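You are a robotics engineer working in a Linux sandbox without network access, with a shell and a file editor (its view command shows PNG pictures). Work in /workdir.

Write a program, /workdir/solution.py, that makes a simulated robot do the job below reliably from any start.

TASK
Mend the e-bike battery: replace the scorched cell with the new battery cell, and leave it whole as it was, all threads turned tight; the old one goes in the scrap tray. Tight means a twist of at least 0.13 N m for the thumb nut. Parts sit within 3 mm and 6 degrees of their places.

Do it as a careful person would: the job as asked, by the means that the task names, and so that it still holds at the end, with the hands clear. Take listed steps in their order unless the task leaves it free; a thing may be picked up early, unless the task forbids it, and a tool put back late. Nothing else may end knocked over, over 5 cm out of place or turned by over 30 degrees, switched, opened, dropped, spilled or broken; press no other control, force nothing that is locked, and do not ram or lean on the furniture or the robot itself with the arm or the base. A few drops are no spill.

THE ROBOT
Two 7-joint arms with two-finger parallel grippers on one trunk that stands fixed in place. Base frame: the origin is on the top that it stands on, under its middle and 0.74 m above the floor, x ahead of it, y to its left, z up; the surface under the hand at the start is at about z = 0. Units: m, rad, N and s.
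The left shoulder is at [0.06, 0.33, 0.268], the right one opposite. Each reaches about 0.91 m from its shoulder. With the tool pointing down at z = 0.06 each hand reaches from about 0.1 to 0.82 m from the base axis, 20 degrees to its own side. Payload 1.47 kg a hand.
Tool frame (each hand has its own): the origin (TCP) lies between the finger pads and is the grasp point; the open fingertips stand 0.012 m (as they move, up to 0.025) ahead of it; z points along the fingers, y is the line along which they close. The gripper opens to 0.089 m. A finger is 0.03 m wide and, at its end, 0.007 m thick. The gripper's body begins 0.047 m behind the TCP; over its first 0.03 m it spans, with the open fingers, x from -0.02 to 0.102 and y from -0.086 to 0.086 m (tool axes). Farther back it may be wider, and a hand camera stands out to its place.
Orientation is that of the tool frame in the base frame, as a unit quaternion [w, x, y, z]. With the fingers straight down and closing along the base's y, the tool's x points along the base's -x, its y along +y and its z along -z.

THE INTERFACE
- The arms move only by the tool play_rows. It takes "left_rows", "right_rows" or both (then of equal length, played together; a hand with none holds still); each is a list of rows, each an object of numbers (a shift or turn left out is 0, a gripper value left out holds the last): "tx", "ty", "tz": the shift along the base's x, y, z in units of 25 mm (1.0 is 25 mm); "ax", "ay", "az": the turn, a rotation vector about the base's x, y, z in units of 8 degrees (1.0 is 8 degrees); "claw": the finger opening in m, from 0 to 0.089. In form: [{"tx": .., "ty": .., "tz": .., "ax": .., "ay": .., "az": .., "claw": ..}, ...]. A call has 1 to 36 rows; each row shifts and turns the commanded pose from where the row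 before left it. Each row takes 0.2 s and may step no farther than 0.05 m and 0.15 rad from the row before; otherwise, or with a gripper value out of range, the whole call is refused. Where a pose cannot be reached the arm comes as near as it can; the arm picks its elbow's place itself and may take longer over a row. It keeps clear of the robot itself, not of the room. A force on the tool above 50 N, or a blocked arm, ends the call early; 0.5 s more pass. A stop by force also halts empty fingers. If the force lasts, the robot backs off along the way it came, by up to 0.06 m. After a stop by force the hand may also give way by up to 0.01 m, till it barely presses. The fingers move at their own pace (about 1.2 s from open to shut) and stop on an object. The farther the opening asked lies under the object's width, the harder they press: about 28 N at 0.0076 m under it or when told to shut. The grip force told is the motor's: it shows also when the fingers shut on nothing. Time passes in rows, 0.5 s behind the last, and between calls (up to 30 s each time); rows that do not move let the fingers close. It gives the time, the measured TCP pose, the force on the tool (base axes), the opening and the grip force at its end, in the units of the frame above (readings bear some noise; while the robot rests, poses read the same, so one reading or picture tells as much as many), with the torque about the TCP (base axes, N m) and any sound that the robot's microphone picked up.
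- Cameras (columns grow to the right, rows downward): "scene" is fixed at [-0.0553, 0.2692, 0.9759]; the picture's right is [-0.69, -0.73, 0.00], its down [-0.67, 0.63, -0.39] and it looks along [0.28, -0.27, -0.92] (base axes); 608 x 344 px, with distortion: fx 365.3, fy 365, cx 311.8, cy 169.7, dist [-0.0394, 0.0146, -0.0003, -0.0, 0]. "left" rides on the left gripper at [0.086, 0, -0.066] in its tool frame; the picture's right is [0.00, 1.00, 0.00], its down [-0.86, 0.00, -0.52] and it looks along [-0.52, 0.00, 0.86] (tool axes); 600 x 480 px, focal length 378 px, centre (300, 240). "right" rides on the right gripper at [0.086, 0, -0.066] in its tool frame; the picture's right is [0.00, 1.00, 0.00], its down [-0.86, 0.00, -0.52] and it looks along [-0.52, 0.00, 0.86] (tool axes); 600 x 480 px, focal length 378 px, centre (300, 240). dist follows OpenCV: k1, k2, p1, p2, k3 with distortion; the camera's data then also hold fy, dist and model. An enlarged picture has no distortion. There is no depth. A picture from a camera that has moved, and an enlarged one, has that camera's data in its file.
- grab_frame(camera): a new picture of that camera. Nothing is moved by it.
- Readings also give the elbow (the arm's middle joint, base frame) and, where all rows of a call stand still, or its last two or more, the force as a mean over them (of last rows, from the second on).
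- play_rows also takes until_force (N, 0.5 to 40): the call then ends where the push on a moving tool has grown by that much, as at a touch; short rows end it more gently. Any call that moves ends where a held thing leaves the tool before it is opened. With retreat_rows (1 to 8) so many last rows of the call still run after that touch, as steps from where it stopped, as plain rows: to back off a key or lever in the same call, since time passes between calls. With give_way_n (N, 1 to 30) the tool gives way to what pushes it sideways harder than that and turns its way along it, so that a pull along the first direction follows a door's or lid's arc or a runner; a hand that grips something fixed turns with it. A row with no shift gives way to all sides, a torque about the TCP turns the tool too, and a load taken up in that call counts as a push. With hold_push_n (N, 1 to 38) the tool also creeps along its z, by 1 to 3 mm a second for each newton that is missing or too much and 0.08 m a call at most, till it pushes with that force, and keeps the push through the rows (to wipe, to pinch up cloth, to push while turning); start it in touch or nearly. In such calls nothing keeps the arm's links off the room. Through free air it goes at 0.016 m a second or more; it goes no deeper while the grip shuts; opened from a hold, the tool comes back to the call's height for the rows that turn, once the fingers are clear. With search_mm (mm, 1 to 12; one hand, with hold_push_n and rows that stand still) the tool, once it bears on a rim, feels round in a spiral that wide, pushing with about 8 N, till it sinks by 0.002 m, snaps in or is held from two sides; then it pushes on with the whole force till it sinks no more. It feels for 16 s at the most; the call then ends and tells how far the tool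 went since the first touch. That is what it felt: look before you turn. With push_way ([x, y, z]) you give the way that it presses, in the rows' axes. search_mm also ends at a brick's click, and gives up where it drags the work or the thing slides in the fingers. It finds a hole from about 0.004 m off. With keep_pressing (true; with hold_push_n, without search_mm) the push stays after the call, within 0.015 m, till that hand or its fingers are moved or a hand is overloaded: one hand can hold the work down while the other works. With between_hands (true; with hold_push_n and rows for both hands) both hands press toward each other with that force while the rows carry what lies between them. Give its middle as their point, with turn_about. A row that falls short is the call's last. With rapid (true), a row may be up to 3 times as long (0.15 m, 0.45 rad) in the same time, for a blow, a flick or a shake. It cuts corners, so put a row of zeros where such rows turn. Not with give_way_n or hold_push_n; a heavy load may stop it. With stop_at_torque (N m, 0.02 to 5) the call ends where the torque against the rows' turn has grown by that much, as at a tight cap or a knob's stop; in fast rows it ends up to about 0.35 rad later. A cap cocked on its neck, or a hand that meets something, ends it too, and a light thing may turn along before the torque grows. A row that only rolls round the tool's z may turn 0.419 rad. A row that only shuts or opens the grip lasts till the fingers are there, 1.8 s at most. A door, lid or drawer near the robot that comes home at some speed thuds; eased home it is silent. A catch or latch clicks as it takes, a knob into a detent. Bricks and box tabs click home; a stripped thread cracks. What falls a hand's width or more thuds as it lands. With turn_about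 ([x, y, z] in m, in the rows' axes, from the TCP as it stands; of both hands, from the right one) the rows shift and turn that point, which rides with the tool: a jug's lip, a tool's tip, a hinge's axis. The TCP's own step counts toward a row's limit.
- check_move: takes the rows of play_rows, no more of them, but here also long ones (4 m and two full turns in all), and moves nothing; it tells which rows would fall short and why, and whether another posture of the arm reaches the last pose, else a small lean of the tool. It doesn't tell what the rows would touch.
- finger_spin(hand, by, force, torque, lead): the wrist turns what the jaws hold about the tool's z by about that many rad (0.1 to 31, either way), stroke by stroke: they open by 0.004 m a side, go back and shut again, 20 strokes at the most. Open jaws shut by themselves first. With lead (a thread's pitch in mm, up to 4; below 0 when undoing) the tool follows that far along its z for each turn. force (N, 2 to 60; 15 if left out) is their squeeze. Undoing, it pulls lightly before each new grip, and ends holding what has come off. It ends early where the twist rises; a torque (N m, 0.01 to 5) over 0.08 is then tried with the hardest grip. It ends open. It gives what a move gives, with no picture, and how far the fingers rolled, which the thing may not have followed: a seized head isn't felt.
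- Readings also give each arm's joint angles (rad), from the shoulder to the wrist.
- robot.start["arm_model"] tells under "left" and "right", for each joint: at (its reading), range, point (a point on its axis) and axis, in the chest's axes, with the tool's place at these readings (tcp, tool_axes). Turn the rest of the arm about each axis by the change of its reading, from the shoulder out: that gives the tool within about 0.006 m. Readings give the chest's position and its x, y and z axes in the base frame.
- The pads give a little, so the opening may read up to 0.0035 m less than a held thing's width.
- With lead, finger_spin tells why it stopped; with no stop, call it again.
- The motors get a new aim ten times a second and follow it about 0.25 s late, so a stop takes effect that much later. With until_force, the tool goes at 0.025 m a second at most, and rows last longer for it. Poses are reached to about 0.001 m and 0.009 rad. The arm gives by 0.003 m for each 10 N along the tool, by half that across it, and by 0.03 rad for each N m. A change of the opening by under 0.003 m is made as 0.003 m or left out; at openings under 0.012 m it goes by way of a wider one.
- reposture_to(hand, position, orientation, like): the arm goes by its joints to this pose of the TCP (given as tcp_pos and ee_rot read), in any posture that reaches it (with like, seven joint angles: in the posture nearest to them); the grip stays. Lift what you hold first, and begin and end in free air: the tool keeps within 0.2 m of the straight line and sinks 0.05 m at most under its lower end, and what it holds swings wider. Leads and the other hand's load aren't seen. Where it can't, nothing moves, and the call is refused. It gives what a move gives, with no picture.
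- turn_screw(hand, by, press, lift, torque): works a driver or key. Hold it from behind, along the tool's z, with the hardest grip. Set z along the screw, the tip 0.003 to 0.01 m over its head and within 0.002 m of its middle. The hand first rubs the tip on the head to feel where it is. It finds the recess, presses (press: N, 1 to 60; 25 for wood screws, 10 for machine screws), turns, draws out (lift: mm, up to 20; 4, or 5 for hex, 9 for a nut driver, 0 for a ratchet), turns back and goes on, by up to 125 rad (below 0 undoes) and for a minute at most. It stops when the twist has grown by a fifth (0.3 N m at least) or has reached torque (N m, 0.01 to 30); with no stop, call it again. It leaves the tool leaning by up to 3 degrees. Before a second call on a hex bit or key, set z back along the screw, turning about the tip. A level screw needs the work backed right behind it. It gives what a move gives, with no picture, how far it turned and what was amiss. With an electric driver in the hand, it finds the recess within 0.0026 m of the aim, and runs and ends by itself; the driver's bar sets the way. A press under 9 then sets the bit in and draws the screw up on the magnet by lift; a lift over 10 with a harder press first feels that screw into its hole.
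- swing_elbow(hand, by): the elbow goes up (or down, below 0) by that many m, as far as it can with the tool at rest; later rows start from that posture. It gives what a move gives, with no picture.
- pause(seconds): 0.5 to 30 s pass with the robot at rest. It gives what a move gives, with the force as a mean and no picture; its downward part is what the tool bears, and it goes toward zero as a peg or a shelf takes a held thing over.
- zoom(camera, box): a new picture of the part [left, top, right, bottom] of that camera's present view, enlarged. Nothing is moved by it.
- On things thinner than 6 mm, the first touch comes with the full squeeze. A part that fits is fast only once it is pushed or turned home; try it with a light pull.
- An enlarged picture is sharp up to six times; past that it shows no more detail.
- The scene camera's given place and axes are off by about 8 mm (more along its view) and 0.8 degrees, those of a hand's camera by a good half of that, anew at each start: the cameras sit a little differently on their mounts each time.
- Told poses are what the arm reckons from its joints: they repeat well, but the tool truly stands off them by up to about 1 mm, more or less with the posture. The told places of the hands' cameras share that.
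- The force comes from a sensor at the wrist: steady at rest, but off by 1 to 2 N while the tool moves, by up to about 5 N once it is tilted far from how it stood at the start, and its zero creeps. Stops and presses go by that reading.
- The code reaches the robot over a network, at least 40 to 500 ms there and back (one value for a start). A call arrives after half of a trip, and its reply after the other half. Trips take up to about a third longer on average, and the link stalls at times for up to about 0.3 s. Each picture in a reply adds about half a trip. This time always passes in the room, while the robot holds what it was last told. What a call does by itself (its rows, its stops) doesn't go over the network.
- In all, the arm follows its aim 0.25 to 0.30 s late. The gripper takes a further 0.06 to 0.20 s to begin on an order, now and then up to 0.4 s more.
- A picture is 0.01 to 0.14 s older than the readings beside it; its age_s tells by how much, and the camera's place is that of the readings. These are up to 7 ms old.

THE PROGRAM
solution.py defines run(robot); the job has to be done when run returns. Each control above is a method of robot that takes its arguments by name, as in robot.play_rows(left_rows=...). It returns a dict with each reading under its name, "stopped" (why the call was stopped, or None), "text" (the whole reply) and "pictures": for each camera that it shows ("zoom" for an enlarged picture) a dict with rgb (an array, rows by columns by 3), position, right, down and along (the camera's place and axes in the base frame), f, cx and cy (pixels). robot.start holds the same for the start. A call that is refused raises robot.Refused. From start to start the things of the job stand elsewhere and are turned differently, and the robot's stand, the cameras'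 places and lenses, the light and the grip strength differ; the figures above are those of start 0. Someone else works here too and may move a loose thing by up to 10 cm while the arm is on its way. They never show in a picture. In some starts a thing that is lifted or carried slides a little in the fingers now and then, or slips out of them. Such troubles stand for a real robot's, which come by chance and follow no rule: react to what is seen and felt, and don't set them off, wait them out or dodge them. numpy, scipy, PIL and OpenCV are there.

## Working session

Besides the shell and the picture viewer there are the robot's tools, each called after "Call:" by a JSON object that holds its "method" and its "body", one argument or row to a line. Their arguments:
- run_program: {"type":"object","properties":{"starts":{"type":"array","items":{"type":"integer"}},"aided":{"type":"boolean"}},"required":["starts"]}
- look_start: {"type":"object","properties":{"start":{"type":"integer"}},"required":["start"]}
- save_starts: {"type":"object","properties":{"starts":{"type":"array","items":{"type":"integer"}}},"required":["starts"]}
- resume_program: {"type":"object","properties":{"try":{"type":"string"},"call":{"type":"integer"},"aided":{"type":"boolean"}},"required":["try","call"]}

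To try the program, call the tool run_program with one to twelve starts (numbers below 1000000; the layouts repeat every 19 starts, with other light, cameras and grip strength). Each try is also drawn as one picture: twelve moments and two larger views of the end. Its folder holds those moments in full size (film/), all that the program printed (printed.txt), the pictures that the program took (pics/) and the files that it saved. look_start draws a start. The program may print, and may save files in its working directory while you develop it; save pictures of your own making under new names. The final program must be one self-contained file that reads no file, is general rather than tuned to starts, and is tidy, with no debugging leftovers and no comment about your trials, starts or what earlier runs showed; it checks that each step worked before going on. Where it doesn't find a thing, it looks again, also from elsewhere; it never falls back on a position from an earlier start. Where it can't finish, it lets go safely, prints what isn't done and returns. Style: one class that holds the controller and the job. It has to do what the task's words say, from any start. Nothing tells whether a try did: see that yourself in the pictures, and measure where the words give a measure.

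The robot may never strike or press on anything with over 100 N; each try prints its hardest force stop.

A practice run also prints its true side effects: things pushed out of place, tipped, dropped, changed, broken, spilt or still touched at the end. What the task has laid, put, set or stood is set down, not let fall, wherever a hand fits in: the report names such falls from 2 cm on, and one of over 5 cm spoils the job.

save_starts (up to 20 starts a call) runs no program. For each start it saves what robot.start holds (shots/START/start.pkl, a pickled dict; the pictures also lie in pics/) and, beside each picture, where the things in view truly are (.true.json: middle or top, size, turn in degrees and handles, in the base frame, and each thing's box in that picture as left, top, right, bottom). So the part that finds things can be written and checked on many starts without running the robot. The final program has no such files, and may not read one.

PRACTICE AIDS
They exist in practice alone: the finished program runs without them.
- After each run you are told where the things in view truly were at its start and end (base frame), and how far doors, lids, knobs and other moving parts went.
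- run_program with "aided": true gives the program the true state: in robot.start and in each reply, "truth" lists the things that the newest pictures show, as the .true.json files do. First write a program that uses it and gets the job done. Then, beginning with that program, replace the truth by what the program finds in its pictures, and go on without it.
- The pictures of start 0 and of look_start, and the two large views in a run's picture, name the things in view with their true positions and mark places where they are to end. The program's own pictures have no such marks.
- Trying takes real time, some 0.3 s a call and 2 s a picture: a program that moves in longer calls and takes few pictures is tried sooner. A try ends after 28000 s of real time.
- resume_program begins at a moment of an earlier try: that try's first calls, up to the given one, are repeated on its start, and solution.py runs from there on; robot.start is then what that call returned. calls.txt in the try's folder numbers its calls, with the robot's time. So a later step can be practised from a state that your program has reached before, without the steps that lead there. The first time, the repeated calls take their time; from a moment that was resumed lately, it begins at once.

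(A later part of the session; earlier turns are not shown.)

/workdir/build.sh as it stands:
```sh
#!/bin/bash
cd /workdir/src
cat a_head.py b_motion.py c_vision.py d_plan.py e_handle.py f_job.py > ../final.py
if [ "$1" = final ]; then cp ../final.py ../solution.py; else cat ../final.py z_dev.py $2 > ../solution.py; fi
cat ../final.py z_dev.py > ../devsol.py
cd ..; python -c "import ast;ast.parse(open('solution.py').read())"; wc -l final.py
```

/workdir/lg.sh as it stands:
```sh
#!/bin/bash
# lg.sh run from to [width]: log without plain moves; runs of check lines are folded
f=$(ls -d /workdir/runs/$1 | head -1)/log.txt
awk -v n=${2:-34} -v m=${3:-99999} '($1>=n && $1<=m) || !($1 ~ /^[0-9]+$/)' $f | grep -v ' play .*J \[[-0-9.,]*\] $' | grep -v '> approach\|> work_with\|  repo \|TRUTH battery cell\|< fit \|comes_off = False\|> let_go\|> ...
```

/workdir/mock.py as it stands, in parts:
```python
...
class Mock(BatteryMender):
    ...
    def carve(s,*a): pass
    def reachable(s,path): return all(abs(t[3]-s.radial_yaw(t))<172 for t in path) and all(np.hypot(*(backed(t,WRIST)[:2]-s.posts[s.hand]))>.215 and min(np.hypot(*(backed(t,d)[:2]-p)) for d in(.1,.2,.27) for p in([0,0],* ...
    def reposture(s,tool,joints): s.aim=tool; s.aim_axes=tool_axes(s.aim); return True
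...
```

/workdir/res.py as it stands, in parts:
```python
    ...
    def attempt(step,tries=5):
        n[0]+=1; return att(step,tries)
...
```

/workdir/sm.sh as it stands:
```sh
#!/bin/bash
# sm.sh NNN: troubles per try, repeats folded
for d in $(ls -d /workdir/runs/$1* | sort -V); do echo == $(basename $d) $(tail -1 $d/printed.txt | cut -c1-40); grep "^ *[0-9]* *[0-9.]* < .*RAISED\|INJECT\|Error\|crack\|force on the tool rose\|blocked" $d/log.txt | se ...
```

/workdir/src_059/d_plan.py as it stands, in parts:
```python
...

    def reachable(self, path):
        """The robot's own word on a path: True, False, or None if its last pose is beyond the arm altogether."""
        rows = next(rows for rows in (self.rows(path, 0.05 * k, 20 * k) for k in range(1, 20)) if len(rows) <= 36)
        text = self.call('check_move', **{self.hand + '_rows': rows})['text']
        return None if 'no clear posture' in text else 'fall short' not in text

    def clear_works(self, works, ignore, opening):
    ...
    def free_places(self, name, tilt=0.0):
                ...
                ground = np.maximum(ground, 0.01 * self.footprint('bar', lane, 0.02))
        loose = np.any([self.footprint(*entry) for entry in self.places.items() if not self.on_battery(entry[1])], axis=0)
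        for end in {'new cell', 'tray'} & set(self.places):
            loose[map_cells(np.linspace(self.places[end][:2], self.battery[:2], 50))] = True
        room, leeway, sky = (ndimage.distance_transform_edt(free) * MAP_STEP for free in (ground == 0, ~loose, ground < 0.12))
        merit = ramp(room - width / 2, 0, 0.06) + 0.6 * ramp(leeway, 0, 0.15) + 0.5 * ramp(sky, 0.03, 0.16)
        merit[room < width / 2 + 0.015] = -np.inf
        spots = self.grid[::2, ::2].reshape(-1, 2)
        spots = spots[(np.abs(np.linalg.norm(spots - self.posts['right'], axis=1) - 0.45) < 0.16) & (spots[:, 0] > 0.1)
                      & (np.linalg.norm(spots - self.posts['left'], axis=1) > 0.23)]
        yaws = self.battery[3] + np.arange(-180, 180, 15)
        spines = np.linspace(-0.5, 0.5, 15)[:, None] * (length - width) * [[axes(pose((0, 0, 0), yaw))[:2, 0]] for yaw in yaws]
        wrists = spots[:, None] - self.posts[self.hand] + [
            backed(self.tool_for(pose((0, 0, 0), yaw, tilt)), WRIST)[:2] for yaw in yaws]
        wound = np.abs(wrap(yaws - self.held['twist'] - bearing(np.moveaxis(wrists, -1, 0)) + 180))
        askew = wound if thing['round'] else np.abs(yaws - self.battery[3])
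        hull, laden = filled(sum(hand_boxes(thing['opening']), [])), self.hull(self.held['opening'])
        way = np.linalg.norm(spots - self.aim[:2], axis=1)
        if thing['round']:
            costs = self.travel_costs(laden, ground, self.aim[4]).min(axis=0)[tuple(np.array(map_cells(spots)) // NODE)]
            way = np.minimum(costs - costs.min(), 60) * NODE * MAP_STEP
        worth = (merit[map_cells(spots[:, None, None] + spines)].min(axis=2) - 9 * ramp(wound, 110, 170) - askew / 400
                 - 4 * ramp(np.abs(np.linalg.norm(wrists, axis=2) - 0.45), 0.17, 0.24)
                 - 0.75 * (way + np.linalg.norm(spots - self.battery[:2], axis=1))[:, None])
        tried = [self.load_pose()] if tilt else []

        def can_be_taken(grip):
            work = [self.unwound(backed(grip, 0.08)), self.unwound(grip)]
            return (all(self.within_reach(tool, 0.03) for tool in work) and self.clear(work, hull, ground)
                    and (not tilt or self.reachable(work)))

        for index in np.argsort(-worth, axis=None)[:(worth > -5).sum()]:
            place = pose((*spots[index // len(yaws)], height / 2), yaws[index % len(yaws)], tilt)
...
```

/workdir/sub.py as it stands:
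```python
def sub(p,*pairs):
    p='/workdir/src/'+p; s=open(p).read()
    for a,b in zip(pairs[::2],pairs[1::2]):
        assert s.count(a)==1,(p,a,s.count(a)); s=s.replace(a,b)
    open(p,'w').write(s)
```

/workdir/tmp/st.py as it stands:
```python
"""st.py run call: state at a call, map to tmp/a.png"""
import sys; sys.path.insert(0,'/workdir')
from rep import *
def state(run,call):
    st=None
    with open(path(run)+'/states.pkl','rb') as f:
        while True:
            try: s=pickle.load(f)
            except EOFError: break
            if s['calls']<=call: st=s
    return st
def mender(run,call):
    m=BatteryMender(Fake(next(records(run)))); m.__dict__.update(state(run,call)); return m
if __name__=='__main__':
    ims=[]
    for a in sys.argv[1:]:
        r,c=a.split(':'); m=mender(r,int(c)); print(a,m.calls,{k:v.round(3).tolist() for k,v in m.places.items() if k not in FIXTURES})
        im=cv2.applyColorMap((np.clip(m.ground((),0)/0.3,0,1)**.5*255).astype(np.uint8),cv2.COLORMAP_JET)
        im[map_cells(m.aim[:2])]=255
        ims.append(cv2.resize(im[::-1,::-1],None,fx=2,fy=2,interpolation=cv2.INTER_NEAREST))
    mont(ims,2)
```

```bash
cd /workdir; grep -h "check:" runs/060_start317/log.txt | cut -c1-330 | awk 'NR%6==1' | head -14; python tmp/st.py 060_start317:210 060_start317:244 060_start317:331
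```

```text
  95  209.7    check: right hand would fall short: row 12 (row 12: the arm would meet the other arm; short by 0.016 m and 0.0 rad; another posture of the arm reaches the last pose)
 132  313.4     check: right hand would fall short: row 2 (row 2: the arm would meet the other arm; short by 0.041 m and 0.0 rad; no clear posture reaches the last pose from here; it does with the tool turned by [0.122, 0.227, 0.0] rad about the base ax
 248  480.1     check: left hand would fall short: row 2, 3, 4, 5, 6, 7, 8, 9, 10, 11, 12, 13, 14 (row 2: joint 4 at its end (1 is at the shoulder); short by 0.033 m and 0.087 rad; another posture of the arm reaches the last pose)
 254  480.1     check: left hand would fall short: row 2, 3, 4, 5, 6, 7, 8, 9, 10, 11, 12, 13, 14 (row 2: joint 2, 4 at its end (1 is at the shoulder); short by 0.026 m and 0.07 rad; another posture of the arm reaches the last pose)
 260  480.1     check: left hand would fall short: row 2, 3, 4, 5, 6, 7, 8, 9, 10, 11, 12, 13, 14 (row 2: joint 4 at its end (1 is at the shoulder); short by 0.032 m and 0.087 rad; another posture of the arm reaches the last pose)
 266  480.1     check: left hand would fall short: row 2, 3, 4, 5, 6, 7, 8, 9, 10, 11, 12, 13, 14 (row 2: joint 4 at its end (1 is at the shoulder); short by 0.033 m and 0.087 rad; another posture of the arm reaches the last pose)
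 272  480.1     check: left hand would fall short: row 2, 3, 4, 5, 6, 7, 8, 9, 10, 11, 12, 13, 14 (row 2: joint 4 at its end (1 is at the shoulder); short by 0.034 m and 0.07 rad; another posture of the arm reaches the last pose)
 278  480.1     check: left hand would fall short: row 13, 14, 15, 16 (row 13: joint 1 at its end (1 is at the shoulder); short by 0.036 m and 0.209 rad; another posture of the arm reaches the last pose)
 284  480.1     check: left hand would fall short: row 2, 3, 4, 5, 6, 7, 8, 9, 10, 11, 12, 13, 14 (row 2: joint 4 at its end (1 is at the shoulder); short by 0.031 m and 0.087 rad; another posture of the arm reaches the last pose)
 290  480.1     check: left hand would fall short: row 13, 14, 15 (row 13: joint 1 at its end (1 is at the shoulder); short by 0.009 m and 0.07 rad; another posture of the arm reaches the last pose)
 296  480.1     check: left hand would fall short: row 2, 3, 4, 5, 6, 7, 8, 9, 10, 11, 12, 13, 14, 15 (row 2: joint 2, 4 at its end (1 is at the shoulder); short by 0.034 m and 0.087 rad; another posture of the arm reaches the last pose)
 332  538.8     check: left hand would fall short: row 5 (row 5: joint 2, 4 at its end (1 is at the shoulder); short by 0.049 m and 0.122 rad; another posture of the arm reaches the last pose)
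060_start317:210 210 {'tray': [0.208, -0.078, 0.013, -110.627, 0.0], 'cover': [0.42, -0.18, 0.046, -150.207, 0.0], 'first nut': [0.341, -0.089, 0.006, -180.0, 0.0], 'second nut': [0.12, 0.1, 0.006, -180.0, 0.0], 'bar': [0.32, 0.15, 0.004, -90.293, 0.0], 'old cell': [0.207, -0.079, 0.039, -180.0, 0.0]}
060_start317:244 244 {'tray': [0.208, -0.078, 0.013, -110.627, 0.0], 'cover': [0.42, -0.18, 0.046, -150.207, 0.0], 'first nut': [0.341, -0.089, 0.006, -180.0, 0.0], 'second nut': [0.12, 0.1, 0.006, -180.0, 0.0], 'bar': [0.32, 0.15, 0.004, -90.293, 0.0], 'old cell': [0.207, -0.079, 0.039, -180.0, 0.0]}
060_start317:331 331 {'tray': [0.208, -0.078, 0.013, -110.627, 0.0], 'cover': [0.42, -0.18, 0.046, -150.207, 0.0], 'first nut': [0.341, -0.089, 0.006, -180.0, 0.0], 'second nut': [0.12, 0.1, 0.006, -180.0, 0.0], 'bar': [0.32, 0.15, 0.004, -90.293, 0.0], 'old cell': [0.207, -0.079, 0.039, -180.0, 0.0]}
```

View /workdir/tmp/a.png

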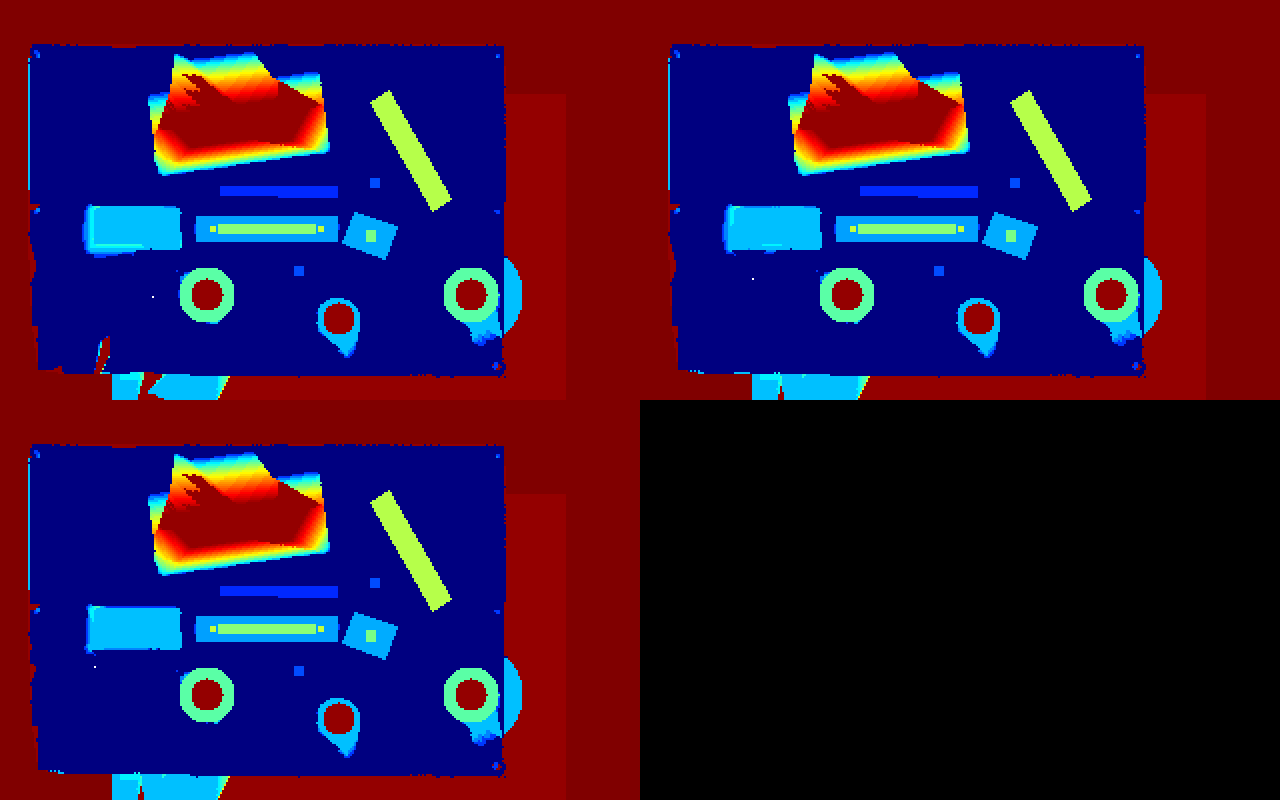

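```bash
cd /workdir; cat > tmp/e41.py <<'E'
from sub import sub
sub('d_plan.py', '''        spots = spots[(np.abs(np.linalg.norm(spots - self.posts['right'], axis=1) - 0.45) < 0.16) & (spots[:, 0] > 0.1)
                      & (np.linalg.norm(spots - self.posts['left'], axis=1) > 0.23)]
''', '''        handy = {hand: np.abs(np.linalg.norm(spots - post, axis=1) - 0.45) < 0.16 for hand, post in self.posts.items()}
        usable = ((handy['right'] | handy[self.hand]) & (spots[:, 0] > 0.1)
                  & (np.linalg.norm(spots - self.posts['left'], axis=1) > 0.23))
        spots, outlying = spots[usable], ~handy['right'][usable] * (0.5 if tilt else 2.0)
''', '''                 - 0.75 * (way + np.linalg.norm(spots - self.battery[:2], axis=1))[:, None])
''', '''                 - (0.75 * (way + np.linalg.norm(spots - self.battery[:2], axis=1)) + outlying)[:, None])
''', '''(not tilt or self.reachable(work)))''', '''(not tilt or self.reachable(work, throughout=False)))''',
'''    def reachable(self, path):
        """The robot's own word on a path: True, False, or None if its last pose is beyond the arm altogether."""
''', '''    def reachable(self, path, throughout=True):
        """The robot's own word on a path or its end: True, False, or None if that is beyond the arm altogether."""
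''', '''        return None if 'no clear posture' in text else 'fall short' not in text
''', '''        return None if 'no clear posture' in text else ('fall short' if throughout else f' {len(rows)} (row') not in text
''')
E
PYTHONPATH=. python tmp/e41.py; ./build.sh; sed -i 's/def reachable(s,path):/def reachable(s,path,throughout=True):/' mock.py; python tmp/m2.py 060_start317:210 060_start317:244 060_start317:331 058_start313:365; python res.py 060_start317 331
```

```text
1605 final.py
== 060_start317:210
    put new cell [0.426, -0.048, 0.068, -164.989, -30.0]
take new cell r [0.42, -0.05, 0.07, -157.125, 0.0]
    put new cell [0.225, 0.192, 0.078, -89.989, 0.0]
The battery is mended.
1s
== 060_start317:244
    put new cell [0.409, 0.615, 0.03, -164.989, 0.0]
take new cell l [0.409, 0.615, 0.033, 15.011, 45.0]
    put new cell [0.41, -0.061, 0.055, -329.989, -45.0]
take new cell r [0.43, -0.05, 0.07, -157.883, 0.0]
    put new cell [0.225, 0.192, 0.078, -89.989, 0.0]
The battery is mended.
7s
== 060_start317:331
    put new cell [0.387, 0.597, 0.026, -104.989, 15.0]
take new cell l [0.371, 0.615, 0.033, -194.989, 45.0]
    put new cell [0.41, -0.061, 0.055, -329.989, -45.0]
take new cell r [0.43, -0.05, 0.07, -157.883, 0.0]
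    put new cell [0.225, 0.192, 0.078, -89.989, 0.0]
The battery is mended.
2s
== 058_start313:365
   FAILED there is no room for the new cell
The battery is mended.
1s
1605 final.py
state at call 331 step 7
```

```bash
cd /workdir; cat > tmp/body.py <<'E'
m.skip = 0; print(m.attempt(m.put_aside)); print(m.attempt(m.fit_new_cell))
E
python res.py 060_start317 331 tmp/body.py
```

```text
1605 final.py
state at call 331 step 7
```

Call:
{"method": "resume_program", "body": {
  "try": "060_start317",
  "call": 331
}}

```text
start 317: the program ran to its end; ended at 673 s after 76 calls; force stops 0; side effects: none; picture: runs/061_start317/film.png
truly, at the start (base frame, m): battery cover middle [0.225, 0.18, 0.06], turned -90.0 degrees; pack scrap top [0.209, -0.077, 0.004], turned -110.0 degrees; battery leaflet middle [0.485, 0.249, 0.133], turned -82.0 degrees; scrap tray middle [0.209, -0.077, 0.013], turned -110.0 degrees
truly, at the end (base frame, m): 
None
None
```

```bash
cd /workdir; ./lg.sh 061_start317 330 450 220 | head -60; ./lg.sh 060_start325 212 232 200 | head -30
```

```text
 331 539.5 > put_aside
 331 539.5 > put ~
 334 546.8 < approach = [[0.3866 0.5974 0.0634 -104.9893 15.], [0.3866 0.5974 0.0264 -104.9893 15.], [0.3813 0.5774 0.1037 -104.9893 15.], [0.3866 0.5974 0.0264 -104.9893 15.]] (1.3s)
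 335 549.8 play 14 {'until_force': 3.0} aim [0.3866 0.5974 0.0084 -104.9893 15.] at [0.3856, 0.5978, 0.0273] w 0.0699 g 27.3 F [-0.2, -0.1, 1.6] J [-0.1,0.2,-0.6,2.6,-0.2,0.2,0.9] !! stopped in row 11 (left hand): touch
 335 549.8 < touch_down [0.3866 0.5974 0.0264 -104.9893 15.] = 0.0008633 
 338 552.3 < spot new cell [<view 338>] [0.389 0.6102 0.0113 -15.3928 -90.] 0.14 = [[0.3903 0.6094 0.0105 -16.0701 -90.], 0.9815] 
 338 552.3 > fit_new_cell
 338 552.3 > fetch new cell 0
 340 557.5 < approach = [[0.38 0.33 0.36 -180. 0.]] 
 343 563.4 > pick new cell ~ 0.032
 344 565.1 < pick = False 
 344 565.1 > pick new cell ~ 0.032
 345 566.1 < pick = False 
 345 566.1 > pick new cell ~ 0.089
 346 568.1 < pick = False 
 348 572.3 > pick new cell ~ 0.032
 358 585.7 < approach = [[0.3167 0.6306 0.0899 -196.0701 45.], [0.3439 0.6227 0.0616 -196.0701 45.], [0.3711 0.6149 0.0333 -196.0701 45.], [0.3711 0.6149 0.0413 -196.0701 45.], [0.3371 0.6247 0.0766 -196.0701 45.]] 
 359 585.7 < spot new cell [<view 359>] [0.3903 0.6094 0.0105 -16.0701 -90.] 0.14 = [[0.3917 0.6082 0.0105 -16.6401 -90.], 0.9375] (0.6s)
 367 595.8 > put_aside
 367 595.8 > put ~
 370 610.1 < approach = [[0.4103 -0.0614 0.092 -329.9893 -45.], [0.4103 -0.0614 0.055 -329.9893 -45.], [0.3613 -0.0897 0.1116 -329.9893 -45.], [0.4103 -0.0614 0.055 -329.9893 -45.]] (1.2s)
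 371 613.1 play 14 {'until_force': 3.0} aim [0.4103 -0.0614 0.037 -329.9893 -45.] at [0.4087, -0.0616, 0.0541] w 0.0207 g 28.2 F [0.4, -0.4, 0.9] J [-1.2,-0.8,2.2,2.0,-0.2,0.7,-1.3] !! stopped in row 12 (left hand): touc
 371 613.1 < touch_down [0.4103 -0.0614 0.055 -329.9893 -45.] = -0.000899 
 374 615.7 < spot new cell [<view 374>] [0.4283 -0.0504 0.0339 -330.2033 0.] 0.14 = [[0.4307 -0.0511 0.035 -330.2033 0.], 0.8036] (0.6s)
 374 615.7 > fetch new cell 0
 376 623.4 < approach = [[0.38 0.33 0.36 -180. 0.]] 
 379 629.4 > pick new cell ~ 0.042
 386 638.5 < approach = [[0.4307 -0.0511 0.15 -248.0482 0.], [0.4307 -0.0511 0.11 -248.0482 0.], [0.4307 -0.0511 0.07 -248.0482 0.], [0.4307 -0.0511 0.07 -158.0482 0.], [0.4307 -0.0511 0.092 -158.0482 0.], [0.4307 -0.051
 387 638.5 < spot new cell [<view 387>] [0.4307 -0.0511 0.035 -330.2033 0.] 0.14 = [[0.429 -0.0518 0.035 -360. 0.], 0.9554] 
 397 652.0 > seat ~ 0.008
 399 658.7 < approach = [[0.2247 0.1921 0.18 -89.9893 0.], [0.2247 0.1921 0.0779 -89.9893 0.]] 
 399 658.7 > measure_load
 400 658.7 < sunk <view 400> [0.225 0.1929 0.145 -89.9845 0.086] = 0.019 
 402 665.4 play 26 {'until_force': 3.0} aim [0.2247 0.1921 0.0779 -89.9893 0.] at [0.2248, 0.1921, 0.0962] w 0.0204 g 28.0 F [-0.6, -0.7, 0.3] J [0.7,0.5,0.7,1.9,-0.4,0.9,-0.0] !! stopped in row 24: touch
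 402 665.4 < touch_down [0.2247 0.1921 0.0959 -89.9893 0.] = 0.0002829 
 404 667.9 > cell_in_seat new cell
 404 667.9 > inspect_row
 406 672.3 < approach = [[0.2747 0.1802 0.19 -179.9893 0.]] 
 407 672.3 < inspect_row = [<view 407>, ~] 
 407 672.3 < sunk <view 407> [0.2247 0.1921 0.043 -89.9893 0.] = 0.0005 
 407 672.3 < cell_in_seat = [[0.2247 0.1921 0.0425 -89.9893 0.], 1] 
 407 672.3 END
 213 473.7 < approach = [[0.325 0.0302 0.19 -179.9962 0.]] 
 214 473.7 < inspect_row = [<view 214>, ~] 
 214 473.7 < sunk <view 214> [0.2748 0.0424 0.043 -89.9962 0.] = -0.0015 
 214 473.7 < cell_in_seat = [[0.2748 0.0424 0.0445 -89.9962 0.], 1] 
 214 473.7 > put_on bar
 214 473.7 > fetch bar 0
 214 473.7 > pick bar ~ 0.045
 217 481.8 < approach = [[0.3495 -0.2915 0.1374 -90.6473 0.], [0.3508 -0.1815 0.1374 -90.6473 0.], [0.3508 -0.1815 0.0274 -90.6473 0.], [0.3508 -0.1815 0.0494 -90.6473 0.], [0.3508 -0.1815 0.0494 -90.
 218 481.8 < spot bar [<view 218>] [0.3508 -0.1815 0.0043 -90.6473 0.] 0.14 = [[0.3516 -0.1816 0.0043 -90.6703 0.], 0.9835] (0.7s)
 223 490.8 play 8 {'until_force': 4} aim [0.3516 -0.1816 0.0274 -90.6703 0.] at [0.3516, -0.1804, 0.0326] w 0.0448 g 0.6 F [-0.1, 0.2, 0.2] J [1.1,-0.0,-0.6,2.8,-0.1,0.4,-1.0] !! stopped in row 8: tou
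 223 490.8 < pick RAISED the fingers met something on the way to the bar
 223 490.8 < fetch RAISED the fingers met something on the way to the bar
 223 490.8 < put_on RAISED the fingers met something on the way to the bar
 223 490.8 > recover
 227 498.7 < approach = [[0.38 -0.33 0.36 -180. 0.]] 
 228 500.3 > put_on bar
 228 500.3 > fetch bar 0
 228 500.3 > pick bar ~ 0.045
```

```bash
cd /workdir; sed -i 's/^INJECT = .*/INJECT = 0.16/' src/z_dev.py; ./build.sh
```

```text
1605 final.py
```

Call:
{"method": "run_program", "body": {
  "starts": [326,327,328,329,330,331,332,333,334,335,336,337],
  "aided": true
}}

```text
start 326: the program ran to its end; ended at 541 s after 278 calls; force stops 0; side effects: none; picture: runs/062_start326/film.png
truly, at the start (base frame, m): battery cell middle [0.136, 0.144, 0.035], turned -12.0 degrees; battery cover middle [0.275, 0.13, 0.06], turned -90.0 degrees; pack scrap top [0.337, -0.177, 0.004], turned -66.0 degrees; battery leaflet middle [0.462, 0.264, 0.133], turned -89.0 degrees; cell block middle [0.275, 0.46, 0.011], turned -90.0 degrees; scrap tray middle [0.337, -0.177, 0.013], turned -66.0 degrees
truly, at the end (base frame, m): 
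Stopped because there is no way to the second nut. Not done: put the second nut back on; put the first nut back on; put the cover back on

start 327: the program ran to its end; ended at 1104 s after 557 calls; force stops 0; side effects: none; picture: runs/062_start327/film.png
truly, at the start (base frame, m): battery cell middle [0.4, 0.372, 0.035], turned 24.0 degrees; battery cover middle [0.225, 0.18, 0.06], turned -90.0 degrees; pack scrap top [0.341, -0.077, 0.004], turned -94.0 degrees; battery leaflet middle [0.507, 0.091, 0.133], turned -92.0 degrees; cell block middle [0.225, 0.51, 0.011], turned -90.0 degrees; scrap tray middle [0.341, -0.077, 0.013], turned -94.0 degrees
truly, at the end (base frame, m): 
Stopped because the old cell cannot be brought to its place. Not done: put the scorched cell in the scrap tray; fit the new cell; put the bar back on; put the second nut back on; put the first nut back on; put the cover back on

start 328: the program ran to its end; ended at 741 s after 353 calls; force stops 0; side effects: none; picture: runs/062_start328/film.png
truly, at the start (base frame, m): battery cell middle [0.366, 0.053, 0.035], turned 165.0 degrees; battery cover middle [0.275, 0.18, 0.06], turned -90.0 degrees; pack scrap top [0.294, -0.145, 0.004], turned -90.0 degrees; battery leaflet middle [0.556, 0.299, 0.133], turned -71.0 degrees; scrap tray middle [0.294, -0.145, 0.013], turned -90.0 degrees; cell block middle [0.275, 0.51, 0.011], turned -90.0 degrees
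truly, at the end (base frame, m): battery cell middle [0.275, 0.192, 0.043], turned 159.0 degrees; battery cover middle [0.275, 0.18, 0.06], turned -90.0 degrees; scorched cell middle [0.294, -0.145, 0.039], turned -142.0 degrees; pack scrap top [0.294, -0.145, 0.004], turned -90.0 degrees; scrap tray middle [0.294, -0.145, 0.013], turned -90.0 degrees
The battery is mended.

start 329: the program ran to its end; ended at 2344 s after 866 calls; force stops 0; side effects: none; picture: runs/062_start329/film.png
truly, at the start (base frame, m): battery cell middle [0.073, 0.436, 0.035], turned -61.0 degrees; battery cover middle [0.225, 0.18, 0.06], turned -90.0 degrees; pack scrap top [0.165, -0.137, 0.004], turned -108.0 degrees; battery leaflet middle [0.509, 0.139, 0.133], turned -107.0 degrees; cell block middle [0.225, 0.51, 0.011], turned -90.0 degrees; scrap tray middle [0.165, -0.137, 0.013], turned -108.0 degrees
truly, at the end (base frame, m): 
Stopped because there is no way to the bar. Not done: put the bar back on; put the second nut back on; put the first nut back on; put the cover back on

start 330: the program ran to its end; ended at 1112 s after 502 calls; force stops 0; side effects: none; picture: runs/062_start330/film.png
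truly, at the start (base frame, m): battery cell middle [0.066, 0.16, 0.035], turned 60.0 degrees; battery cover middle [0.175, 0.13, 0.06], turned -90.0 degrees; pack scrap top [0.142, -0.151, 0.004], turned -112.0 degrees; battery leaflet middle [0.405, 0.244, 0.133], turned -73.0 degrees; cell block middle [0.175, 0.46, 0.011], turned -90.0 degrees
truly, at the end (base frame, m): 
Stopped because there is no room for the bar. Not done: put the bar back on; put the second nut back on; put the first nut back on; put the cover back on

start 331: the program ran to its end; ended at 1511 s after 654 calls; force stops 0; side effects: none; picture: runs/062_start331/film.png
truly, at the start (base frame, m): battery cell middle [0.442, 0.303, 0.035], turned 10.0 degrees; battery cover middle [0.275, 0.08, 0.06], turned -90.0 degrees; pack scrap top [0.257, -0.247, 0.004], turned -81.0 degrees; battery leaflet middle [0.483, 0.001, 0.133], turned -92.0 degrees; scrap tray middle [0.257, -0.247, 0.013], turned -81.0 degrees; cell block middle [0.275, 0.41, 0.011], turned -90.0 degrees
truly, at the end (base frame, m): 
Stopped because the cover does not stay in sight. Not done: put the cover back on

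start 332: the program ran to its end; ended at 958 s after 440 calls; force stops 0; side effects: none; picture: runs/062_start332/film.png
truly, at the start (base frame, m): battery cell middle [0.149, 0.305, 0.035], turned 153.0 degrees; battery cover middle [0.275, 0.13, 0.06], turned -90.0 degrees; pack scrap top [0.143, -0.111, 0.004], turned -57.0 degrees; cell block middle [0.275, 0.46, 0.011], turned -90.0 degrees; battery leaflet middle [0.485, 0.001, 0.133], turned -70.0 degrees
truly, at the end (base frame, m): battery cell middle [0.275, 0.142, 0.043], turned -161.0 degrees; battery cover middle [0.275, 0.13, 0.06], turned -90.0 degrees; scorched cell middle [0.142, -0.11, 0.039], turned -104.0 degrees; pack scrap top [0.143, -0.111, 0.004], turned -57.0 degrees
The battery is mended.

start 333: the program ran to its end; ended at 1148 s after 502 calls; force stops 0; side effects: none; picture: runs/062_start333/film.png
truly, at the start (base frame, m): battery cell middle [0.211, 0.025, 0.035], turned 41.0 degrees; battery cover middle [0.275, 0.03, 0.06], turned -90.0 degrees; pack scrap top [0.146, -0.098, 0.004], turned 10.0 degrees; battery leaflet middle [0.495, -0.024, 0.133], turned -91.0 degrees; cell block middle [0.275, 0.36, 0.011], turned -90.0 degrees; scrap tray middle [0.146, -0.098, 0.013], turned 10.0 degrees
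truly, at the end (base frame, m): battery cell middle [0.275, 0.138, 0.043], turned -90.0 degrees; battery cell middle [0.275, 0.114, 0.043], turned -90.0 degrees; battery cell middle [0.275, 0.09, 0.043], turned -90.0 degrees; contact rail middle [0.275, 0.03, 0.083], turned -90.0 degrees; thumb nut middle [0.275, 0.167, 0.094], turned 14.0 degrees; battery cover middle [0.275, 0.03, 0.06], turned -90.0 degrees; scorched cell middle [0.147, -0.099, 0.039], turned -156.0 degrees; pack scrap top [0.146, -0.098, 0.004], turned 10.0 degrees; battery leaflet middle [0.495, -0.024, 0.133], turned -91.0 degrees
The battery is mended.

start 334: the program ran to its end; ended at 492 s after 246 calls; force stops 0; side effects: none; picture: runs/062_start334/film.png
truly, at the start (base frame, m): battery cell middle [0.032, 0.243, 0.035], turned 152.0 degrees; battery cover middle [0.175, 0.13, 0.06], turned -90.0 degrees; pack scrap top [0.105, -0.154, 0.004], turned -126.0 degrees; battery leaflet middle [0.441, 0.091, 0.133], turned -84.0 degrees; cell block middle [0.175, 0.46, 0.011], turned -90.0 degrees
truly, at the end (base frame, m): 
Stopped because there is no room for the old cell. Not done: put the scorched cell in the scrap tray; fit the new cell; put the bar back on; put the second nut back on; put the first nut back on; put the cover back on

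start 335: the program ran to its end; ended at 586 s after 298 calls; force stops 0; side effects: none; picture: runs/062_start335/film.png
truly, at the start (base frame, m): battery cell middle [0.026, 0.244, 0.035], turned 63.0 degrees; battery cover middle [0.225, 0.13, 0.06], turned -90.0 degrees; pack scrap top [0.147, -0.186, 0.004], turned -54.0 degrees; battery leaflet middle [0.508, 0.011, 0.133], turned -101.0 degrees; cell block middle [0.225, 0.46, 0.011], turned -90.0 degrees; scrap tray middle [0.147, -0.186, 0.013], turned -54.0 degrees
truly, at the end (base frame, m): 
Stopped because there is no way to the new cell. Not done: fit the new cell; put the bar back on; put the second nut back on; put the first nut back on; put the cover back on

start 336: the program ran to its end; ended at 867 s after 398 calls; force stops 0; side effects: none; picture: runs/062_start336/film.png
truly, at the start (base frame, m): battery cover middle [0.225, 0.18, 0.06], turned -90.0 degrees; pack scrap top [0.209, -0.077, 0.004], turned -110.0 degrees; cell block middle [0.225, 0.51, 0.011], turned -90.0 degrees; battery leaflet middle [0.485, 0.249, 0.133], turned -82.0 degrees; scrap tray middle [0.209, -0.077, 0.013], turned -110.0 degrees
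truly, at the end (base frame, m): 
The battery is mended.

start 337: the program ran to its end; ended at 825 s after 353 calls; force stops 0; side effects: none; picture: runs/062_start337/film.png
truly, at the start (base frame, m): battery cell middle [0.154, 0.226, 0.035], turned -45.0 degrees; battery cover middle [0.275, 0.03, 0.06], turned -90.0 degrees; pack scrap top [0.376, 0.003, 0.004], turned 89.0 degrees; battery leaflet middle [0.581, -0.081, 0.133], turned -100.0 degrees; scrap tray middle [0.376, 0.003, 0.013], turned 89.0 degrees; cell block middle [0.275, 0.36, 0.011], turned -90.0 degrees
truly, at the end (base frame, m): battery cell middle [0.275, 0.043, 0.043], turned -49.0 degrees; battery cover middle [0.275, 0.03, 0.06], turned -90.0 degrees; scorched cell middle [0.375, 0.002, 0.039], turned -134.0 degrees; pack scrap top [0.376, 0.003, 0.004], turned 89.0 degrees; battery leaflet middle [0.581, -0.081, 0.133], turned -100.0 degrees
The battery is mended.
```

```bash
cd /workdir; ./sm.sh 062 | cut -c1-600; grep -l leant runs/062*/log.txt; grep -h "END real" runs/062*/log.txt | cut -c1-40
```

```text
== 062_start326 Stopped because there is no way to the s
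126 INJECT second nut 3 of 48; 128 the second nut slipped; 247 there is no way to the second nut x3
== 062_start327 Stopped because the old cell cannot be b
50 INJECT cover 8 of 41; 52 the cover slipped; 106 INJECT first nut 29 of 38; 108 the first nut slipped; 159 the second nut slipped; 178 INJECT bar 13 of 16; 180 the bar slipped; 243 the old cell slipped; 270 INJECT old cell 2 of 6; 272 the old cell slipped; 370 the old cell cannot be brought to its place x3
== 062_start328 The battery is mended.
== 062_start329 Stopped because there is no way to the b
155 INJECT bar 2 of 12; 157 the bar slipped; 236 INJECT old cell 1 of 37; 238 the old cell slipped x2; 291 INJECT old cell 1 of 5; 293 the old cell slipped; 321 INJECT old cell 2 of 5; 323 the old cell slipped; 350 the fingers met something on the way to the old cell; 414 the new cell slipped; 610 the bar does not stay in sight x2; 811 the bar does not lie as it did; 829 there is no way to the bar x3
== 062_start330 Stopped because there is no room for the
217 INJECT old cell 6 of 30; 219 the old cell slipped; 336 INJECT bar 25 of 28; 338 the bar slipped; 403 the bar sits askew in the hand x2; 446 INJECT bar 16 of 28; 448 the bar slipped; 496 the bar sits askew in the hand; 496 there is no room for the bar x3
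== 062_start331 Stopped because the cover does not stay
49 INJECT cover 0 of 16; 51 the cover slipped; 72 INJECT cover 8 of 15; 74 the cover slipped; 377 the right arm fell short x2; 460 the fingers missed the cover; 488 the fingers met something on the way to the cover x2; 565 the fingers missed the cover x2; 651 the cover does not stay in sight
== 062_start332 The battery is mended.
== 062_start333 The battery is mended.
49 INJECT cover 35 of 44; 52 the cover slipped; 88 the first nut slipped; 167 INJECT bar 12 of 57; 169 the bar slipped; 221 INJECT old cell 3 of 7; 223 the old cell slipped; 475 the cover slipped
== 062_start334 Stopped because there is no room for the
216 INJECT old cell 15 of 30; 218 the old cell slipped; 240 there is no room for the old cell x7
== 062_start335 Stopped because there is no way to the n
238 INJECT new cell 11 of 18; 240 the new cell slipped; 263 there is no way to the new cell x3
== 062_start336 The battery is mended.
== 062_start337 The battery is mended.
 278  540.6 END real 626 s lens [-0.0015
 557 1103.6 END real 1143 s lens [-0.004
 353  741.1 END real 807 s lens [-0.0007
 866 2344.0 END real 2652 s lens [ 0.003
 502 1112.2 END real 1271 s lens [-0.000
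 654 1510.4 END real 1498 s lens [ 0.001
 440  958.1 END real 1030 s lens [ 0.000
 502 1147.6 END real 1167 s lens [-0.   
 246  491.5 END real 643 s lens [ 0.0011
 298  585.9 END real 636 s lens [-0.0005
 398  866.6 END real 886 s lens [ 0.0015
 353  825.0 END real 859 s lens [-0.0034
```

```bash
cd /workdir; ./lg.sh 062_start326 126 135 200 | head -14; echo; ./lg.sh 062_start327 240 320 200 | grep -v "pick\|check" | head -60; echo; ./lg.sh 062_start334 214 241 220 | head -40; echo;  ./lg.sh 062_start335 236 250 200 | head -24
```

```text
 126 299.5 INJECT second nut 3 of 48
 127 302.2 play 5 aim [0.275 0.2667 0.1437 -19.8578 0.] at [0.2588, 0.1983, 0.1303] w 0.0301 g 0.1 F [-0.6, -0.1, 0.1] J [0.8,0.4,0.4,1.8,-0.2,1.0,-1.5] !! heard: thud
 128 303.6 < approach RAISED the second nut slipped out of the fingers
 128 303.6 < put RAISED the second nut slipped out of the fingers
 128 303.6 < put_aside RAISED the second nut slipped out of the fingers
 128 303.6 < take_off RAISED the second nut slipped out of the fingers
 128 303.6 > recover
 131 306.0 < spot second nut [<view 131>] [0.259 0.1985 0.1087 -14.5911 -0.1137] 0.3 = [[0.274 0.0977 0.0926 0. 0.], 0.17] 
 133 310.8 < approach = [[0.3 0.17 0.36 -115.641 25.]] 
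 134 310.8 TRUTH thumb nut [0.074, 0.259, 0.01] 140.0 90
 134 310.8 TRUTH thumb nut [0.45, -0.099, 0.007] -24.0 0
 134 310.8 < spot second nut [<view 134>] [0.259 0.1985 0.1087 -14.5911 -0.1137] 0.3 = [[0.0756 0.2602 0.006 0. 0.], 0.75] 
 134 310.8 > take_off second nut
 134 310.8 > take_off bar

 243 636.6 < fetch RAISED the old cell slipped out of the fingers
 243 636.6 < scrap_old_cell RAISED the old cell slipped out of the fingers
 243 636.6 > recover
 245 640.0 paus 0 {'seconds': 0.5} aim [0.4943 -0.2661 0.092 -127.2952 0.] at [0.4957, -0.2651, 0.096] w 0.04 g 0.0 F [-0.3, 0.1, -0.1] J [0.1,0.1,0.0,2.3,0.0,0.7,-0.8] 
 247 642.5 paus 0 {'seconds': 0.5} aim [0.4955 -0.2654 0.16 -127.177 0.3071] at [0.4936, -0.2654, 0.1558] w 0.04 g 0.0 F [-0.1, 0.2, 0.0] J [0.1,-0.0,0.0,2.3,0.0,0.9,-0.8] 
 248 642.5 TRUTH thumb nut [0.281, -0.211, 0.007] 131.0 0
 248 642.5 TRUTH scorched cell [0.494, -0.266, 0.035] 154.0 0
 248 642.5 < spot old cell [<view 248>] [0.4943 -0.2661 0.057 -127.2952 0.] 0.3 = [[0.4923 -0.2688 0.035 -180. 0.], 0.7768] (3.3s)
 248 642.5 > scrap_old_cell
 251 652.0 < approach = [[0.341 -0.0787 0.3 -138.1909 0.]] 
 252 652.0 TRUTH thumb nut [0.344, -0.214, 0.007] 16.0 0
 252 652.0 TRUTH thumb nut [0.281, -0.211, 0.007] 131.0 0
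 252 652.0 < spot tray [<view 252>] [0.341 -0.0787 0.013 -93.7761 0.] 0.14 = [[0.3406 -0.0789 0.013 -93.7079 0.], 0.8673] 
 252 652.0 > fetch old cell 0
 255 659.5 < approach = [[0.4923 -0.2688 0.15 -246.9452 0.], [0.4923 -0.2688 0.11 -246.9452 0.], [0.4923 -0.2688 0.07 -246.9452 0.], [0.4923 -0.2688 0.07 -156.9452 0.], [0.4923 -0.2688 0.092 -156.9452
 256 659.5 TRUTH thumb nut [0.344, -0.214, 0.007] 16.0 0
 256 659.5 TRUTH thumb nut [0.281, -0.211, 0.007] 131.0 0
 256 659.5 < spot old cell [<view 256>] [0.4923 -0.2688 0.035 -180. 0.] 0.14 = [[0.4901 -0.2595 0.035 -180. 0.], 0.6786] 
 258 662.5 < approach = [[0.4901 -0.2595 0.15 -245.6902 0.], [0.4901 -0.2595 0.11 -245.6902 0.], [0.4901 -0.2595 0.07 -245.6902 0.], [0.4901 -0.2595 0.07 -155.6902 0.], [0.4901 -0.2595 0.092 -155.6902
 259 662.5 TRUTH thumb nut [0.344, -0.214, 0.007] 16.0 0
 259 662.5 TRUTH thumb nut [0.281, -0.211, 0.007] 131.0 0
 259 662.5 < spot old cell [<view 259>] [0.4901 -0.2595 0.035 -180. 0.] 0.14 = [[0.4897 -0.2596 0.035 -180. 0.], 0.6875] 
 262 665.5 TRUTH thumb nut [0.344, -0.214, 0.007] 16.0 0
 262 665.5 TRUTH thumb nut [0.281, -0.211, 0.007] 131.0 0
 269 678.8 > put_aside
 269 678.8 > put ~
 270 678.8 INJECT old cell 2 of 6
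 272 682.7 < approach RAISED the old cell slipped out of the fingers
 272 682.7 < put RAISED the old cell slipped out of the fingers
 272 682.7 < put_aside RAISED the old cell slipped out of the fingers
 272 682.7 < scrap_old_cell RAISED the old cell slipped out of the fingers
 272 682.7 > recover
 275 685.5 TRUTH thumb nut [0.344, -0.214, 0.007] 16.0 0
 275 685.5 TRUTH thumb nut [0.281, -0.211, 0.007] 131.0 0
 275 685.5 TRUTH scorched cell [0.489, -0.258, 0.035] 147.0 0
 275 685.5 < spot old cell [<view 275>] [0.4986 -0.2694 0.0717 -165.0683 -0.2122] 0.3 = [[0.4827 -0.2599 0.035 -180. 0.], 0.7321] (3.7s)
 275 685.5 > scrap_old_cell
 278 695.4 < approach = [[0.3406 -0.0789 0.3 -138.1834 0.]] 
 279 695.4 TRUTH thumb nut [0.344, -0.214, 0.007] 16.0 0
 279 695.4 TRUTH thumb nut [0.281, -0.211, 0.007] 131.0 0
 279 695.4 < spot tray [<view 279>] [0.3406 -0.0789 0.013 -93.7079 0.] 0.14 = [[0.341 -0.0786 0.013 -93.8019 0.], 0.8628] 
 279 695.4 > fetch old cell 0
 282 702.4 < approach = [[0.4827 -0.2599 0.15 -215.5857 0.], [0.4827 -0.2599 0.11 -215.5857 0.], [0.4827 -0.2599 0.07 -215.5857 0.], [0.4827 -0.2599 0.07 -125.5857 0.], [0.4827 -0.2599 0.092 -125.5857
 283 702.4 TRUTH thumb nut [0.344, -0.214, 0.007] 16.0 0
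 283 702.4 < spot old cell [<view 283>] [0.4827 -0.2599 0.035 -180. 0.] 0.14 = [[0.4839 -0.2555 0.035 -180. 0.], 0.7411] 
 293 716.9 > put_aside
 293 716.9 > put ~
 295 720.4 < approach = [[0.5 -0.27 0.107 -164.9196 0.], [0.5 -0.27 0.07 -164.9196 0.], [0.5 -0.27 0.15 -164.9196 0.], [0.5 -0.27 0.07 -164.9196 0.]] 
 296 723.5 play 14 {'until_force': 3.0} aim [0.5 -0.27 0.052 -164.9196 0.] at [0.5004, -0.2698, 0.0696] w 0.0208 g 27.9 F [-0.3, 0.2, 0.2] J [-0.6,0.2,0.7,2.3,-0.3,0.7,0.1] !! stopped in row 12: touch
 296 723.5 < touch_down [0.5 -0.27 0.07 -164.9196 0.] = -0.0004 
 299 726.0 TRUTH thumb nut [0.281, -0.211, 0.007] 131.0 0
 299 726.0 TRUTH scorched cell [0.501, -0.27, 0.035] 108.0 0
 299 726.0 < spot old cell [<view 299>] [0.5004 -0.2698 0.0346 -164.7121 0.] 0.14 = [[0.498 -0.2711 0.035 -180. 0.], 0.7857] 
 299 726.0 > fetch old cell 0
 306 736.1 < approach = [[0.498 -0.2711 0.15 -217.3373 0.], [0.498 -0.2711 0.11 -217.3373 0.], [0.498 -0.2711 0.07 -217.3373 0.], [0.498 -0.2711 0.07 -127.3373 0.], [0.498 -0.2711 0.092 -127.3373 0.],
 307 736.1 TRUTH thumb nut [0.344, -0.214, 0.007] 16.0 0
 307 736.1 < spot old cell [<view 307>] [0.498 -0.2711 0.035 -180. 0.] 0.14 = [[0.4967 -0.2672 0.035 -180. 0.], 0.7232] (0.6s)
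 317 751.2 > put_aside
 317 751.2 > put ~
 319 754.8 < approach = [[0.5 -0.27 0.107 -164.9196 0.], [0.5 -0.27 0.07 -164.9196 0.], [0.5 -0.27 0.15 -164.9196 0.], [0.5 -0.27 0.07 -164.9196 0.]] 

 216 433.5 INJECT old cell 15 of 30
 218 439.9 < approach RAISED the old cell slipped out of the fingers
 218 439.9 < scrap_old_cell RAISED the old cell slipped out of the fingers
 218 439.9 > recover
 221 442.5 TRUTH contact rail [0.273, -0.08, 0.005] -90.0 0
 221 442.5 TRUTH scorched cell [0.231, 0.033, 0.011] 14.0 90
 221 442.5 < spot old cell [<view 221>] [0.2491 -0.0188 0.083 -43.1269 0.2758] 0.3 = [[0.2305 0.0327 0.0105 -75.5717 -90.], 0.9205] (0.8s)
 221 442.5 > scrap_old_cell
 224 448.6 < approach = [[0.1129 -0.1179 0.2 -104.0061 0.]] 
 225 448.6 < spot tray [<view 225>] [0.1032 -0.1567 0.013 -125.7429 0.] 0.14 = [[0.1029 -0.1565 0.013 -125.8151 0.], 0.8097] (0.7s)
 225 448.6 > fetch old cell -10.73
 225 448.6 > pick old cell ~ 0.032
 226 451.6 < pick = False 
 226 451.6 > pick old cell ~ 0.032
 227 452.5 < pick = False 
 227 452.5 > pick old cell ~ 0.089
 230 458.6 < approach = [[0.2431 0.0359 0.1032 -165.5717 0.], [0.2431 0.0359 0.0632 -165.5717 0.], [0.2431 0.0359 0.0232 -165.5717 0.], [0.2431 0.0359 0.0452 -165.5717 0.], [0.2431 0.0359 0.0552 -165.5717 0.]] 
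 231 458.6 < spot old cell [<view 231>] [0.2305 0.0327 0.0105 -75.5717 -90.] 0.14 = [[0.2297 0.0319 0.0105 -75.7068 -90.], 0.8571] (0.6s)
 238 467.4 paus 0 {'seconds': 0.5} aim [0.2423 0.0351 0.0232 -165.7068 0.] at [0.2441, 0.0375, 0.0273] w 0.07 g 27.7 F [-0.5, -0.6, 9.2] J [0.7,0.2,0.3,2.5,-0.2,0.5,1.0] 
 240 470.0 > put_aside
 240 470.0 > put ~
 240 470.0 < put = False (1.3s)
 240 470.0 < put_aside RAISED there is no room for the old cell
 240 470.0 < scrap_old_cell RAISED there is no room for the old cell
 240 470.0 > recover
 240 470.0 > put_aside
 240 470.0 > put ~
 240 470.0 < put = False (1.3s)
 240 470.0 < put_aside RAISED there is no room for the old cell
 240 470.0 < recover RAISED there is no room for the old cell
 240 470.0 > recover
 240 470.0 > put_aside
 240 470.0 > put ~
 240 470.0 < put = False (1.3s)
 240 470.0 < put_aside RAISED there is no room for the old cell
 240 470.0 < recover RAISED there is no room for the old cell
 240 470.0 > recover
 240 470.0 > put_aside
 240 470.0 > put ~
 240 470.0 < put = False (1.3s)

 237 483.6 > seat ~ 0.008
 238 483.6 INJECT new cell 11 of 18
 240 489.2 < approach RAISED the new cell slipped out of the fingers
 240 489.2 < seat RAISED the new cell slipped out of the fingers
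 240 489.2 < fit_new_cell RAISED the new cell slipped out of the fingers
 240 489.2 > recover
 242 491.9 > cell_in_seat new cell
 242 491.9 > inspect_row
 244 496.0 < approach = [[0.1761 0.1303 0.19 -0.0679 0.]] 
 245 496.0 < inspect_row = [<view 245>, ~] 
 245 496.0 < sunk <view 245> [0.2257 0.1409 0.043 -90.0679 0.] = None 
 245 496.0 < cell_in_seat = [None, 0] 
 246 496.0 < spot new cell [<view 246>] [0.2448 0.1238 0.1455 -70.4627 0.0936] 0.3 = [[0.1989 0.2032 0.0885 -119.3477 -90.], 0.3754] (4.0s)
 248 506.1 < approach = [[0.3 0.17 0.36 -115.641 25.]] 
 249 506.1 < spot new cell [<view 249>] [0.2448 0.1238 0.1455 -70.4627 0.0936] 0.3 = [[0.2744 0.1702 0.0105 -99.8266 -90.], 0.8929] (0.8s)
 249 506.1 > fit_new_cell
 249 506.1 > fetch new cell 0
 249 506.1 > pick new cell ~ 0.032
 250 508.7 < pick = False 
 250 508.7 > pick new cell ~ 0.032
```

```bash
cd /workdir; python tmp/st.py 062_start326:247 062_start327:370 062_start334:240 062_start335:263 062_start329:610 062_start330:496
```

```text
062_start326:247 247 {'tray': [0.337, -0.177, 0.013, -66.533, 0.0], 'cover': [0.561, -0.189, 0.046, -105.094, 0.0], 'first nut': [0.45, -0.1, 0.006, -180.0, 0.0], 'second nut': [0.076, 0.26, 0.006, 0.0, 0.0], 'old cell': [0.336, -0.178, 0.04, -180.0, 0.0], 'new cell': [0.275, 0.141, 0.042, -90.047, 0.0], 'bar': [0.275, 0.13, 0.083, -89.838, 0.0]}
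062_start327:370 370 {'tray': [0.341, -0.079, 0.013, -93.802, 0.0], 'new cell': [0.401, 0.371, 0.035, -180.0, 0.0], 'cover': [0.378, 0.128, 0.177, -97.655, 19.801], 'first nut': [0.281, -0.212, 0.006, -180.0, 0.0], 'second nut': [0.345, -0.215, 0.006, -180.0, 0.0], 'bar': [0.14, -0.022, 0.004, -74.946, 0.0], 'old cell': [0.498, -0.271, 0.035, -180.0, 0.0]}
062_start334:240 240 {'tray': [0.103, -0.157, 0.013, -125.815, 0.0], 'new cell': [0.031, 0.24, 0.035, -180.0, 0.0], 'cover': [0.368, -0.29, 0.046, -165.73, 0.0], 'first nut': [0.27, 0.158, 0.006, 0.0, 0.0], 'second nut': [0.27, 0.219, 0.006, -180.0, 0.0], 'bar': [0.271, -0.082, 0.004, -89.882, 0.0]}
062_start335:263 263 {'tray': [0.149, -0.187, 0.013, -53.79, 0.0], 'cover': [0.341, 0.21, 0.046, -90.264, 0.0], 'first nut': [0.29, -0.121, 0.006, -180.0, 0.0], 'second nut': [0.121, 0.09, 0.006, -180.0, 0.0], 'bar': [0.42, -0.341, 0.004, -179.756, 0.0], 'old cell': [0.149, -0.189, 0.039, -180.0, 0.0], 'new cell': [0.274, 0.17, 0.01, -99.827, -90.0]}
062_start329:610 610 {'tray': [0.166, -0.136, 0.013, -107.743, 0.0], 'cover': [0.432, -0.22, 0.046, -180.302, 0.0], 'first nut': [0.309, -0.108, 0.006, -180.0, 0.0], 'second nut': [0.12, 0.1, 0.006, -180.0, 0.0], 'bar': [0.257, 0.18, 0.004, -64.53, 0.0], 'old cell': [0.13, -0.151, 0.014, -292.892, -90.0], 'new cell': [0.226, 0.192, 0.042, -90.028, 0.0]}
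062_start330:496 496 {'tray': [0.141, -0.152, 0.013, -112.428, 0.0], 'cover': [0.329, -0.209, 0.046, -90.905, 0.0], 'first nut': [0.28, 0.05, 0.006, -180.0, 0.0], 'second nut': [0.27, 0.13, 0.006, -180.0, 0.0], 'old cell': [0.135, -0.169, 0.015, -293.398, -90.0], 'new cell': [0.175, 0.142, 0.043, -90.055, 0.0]}
```

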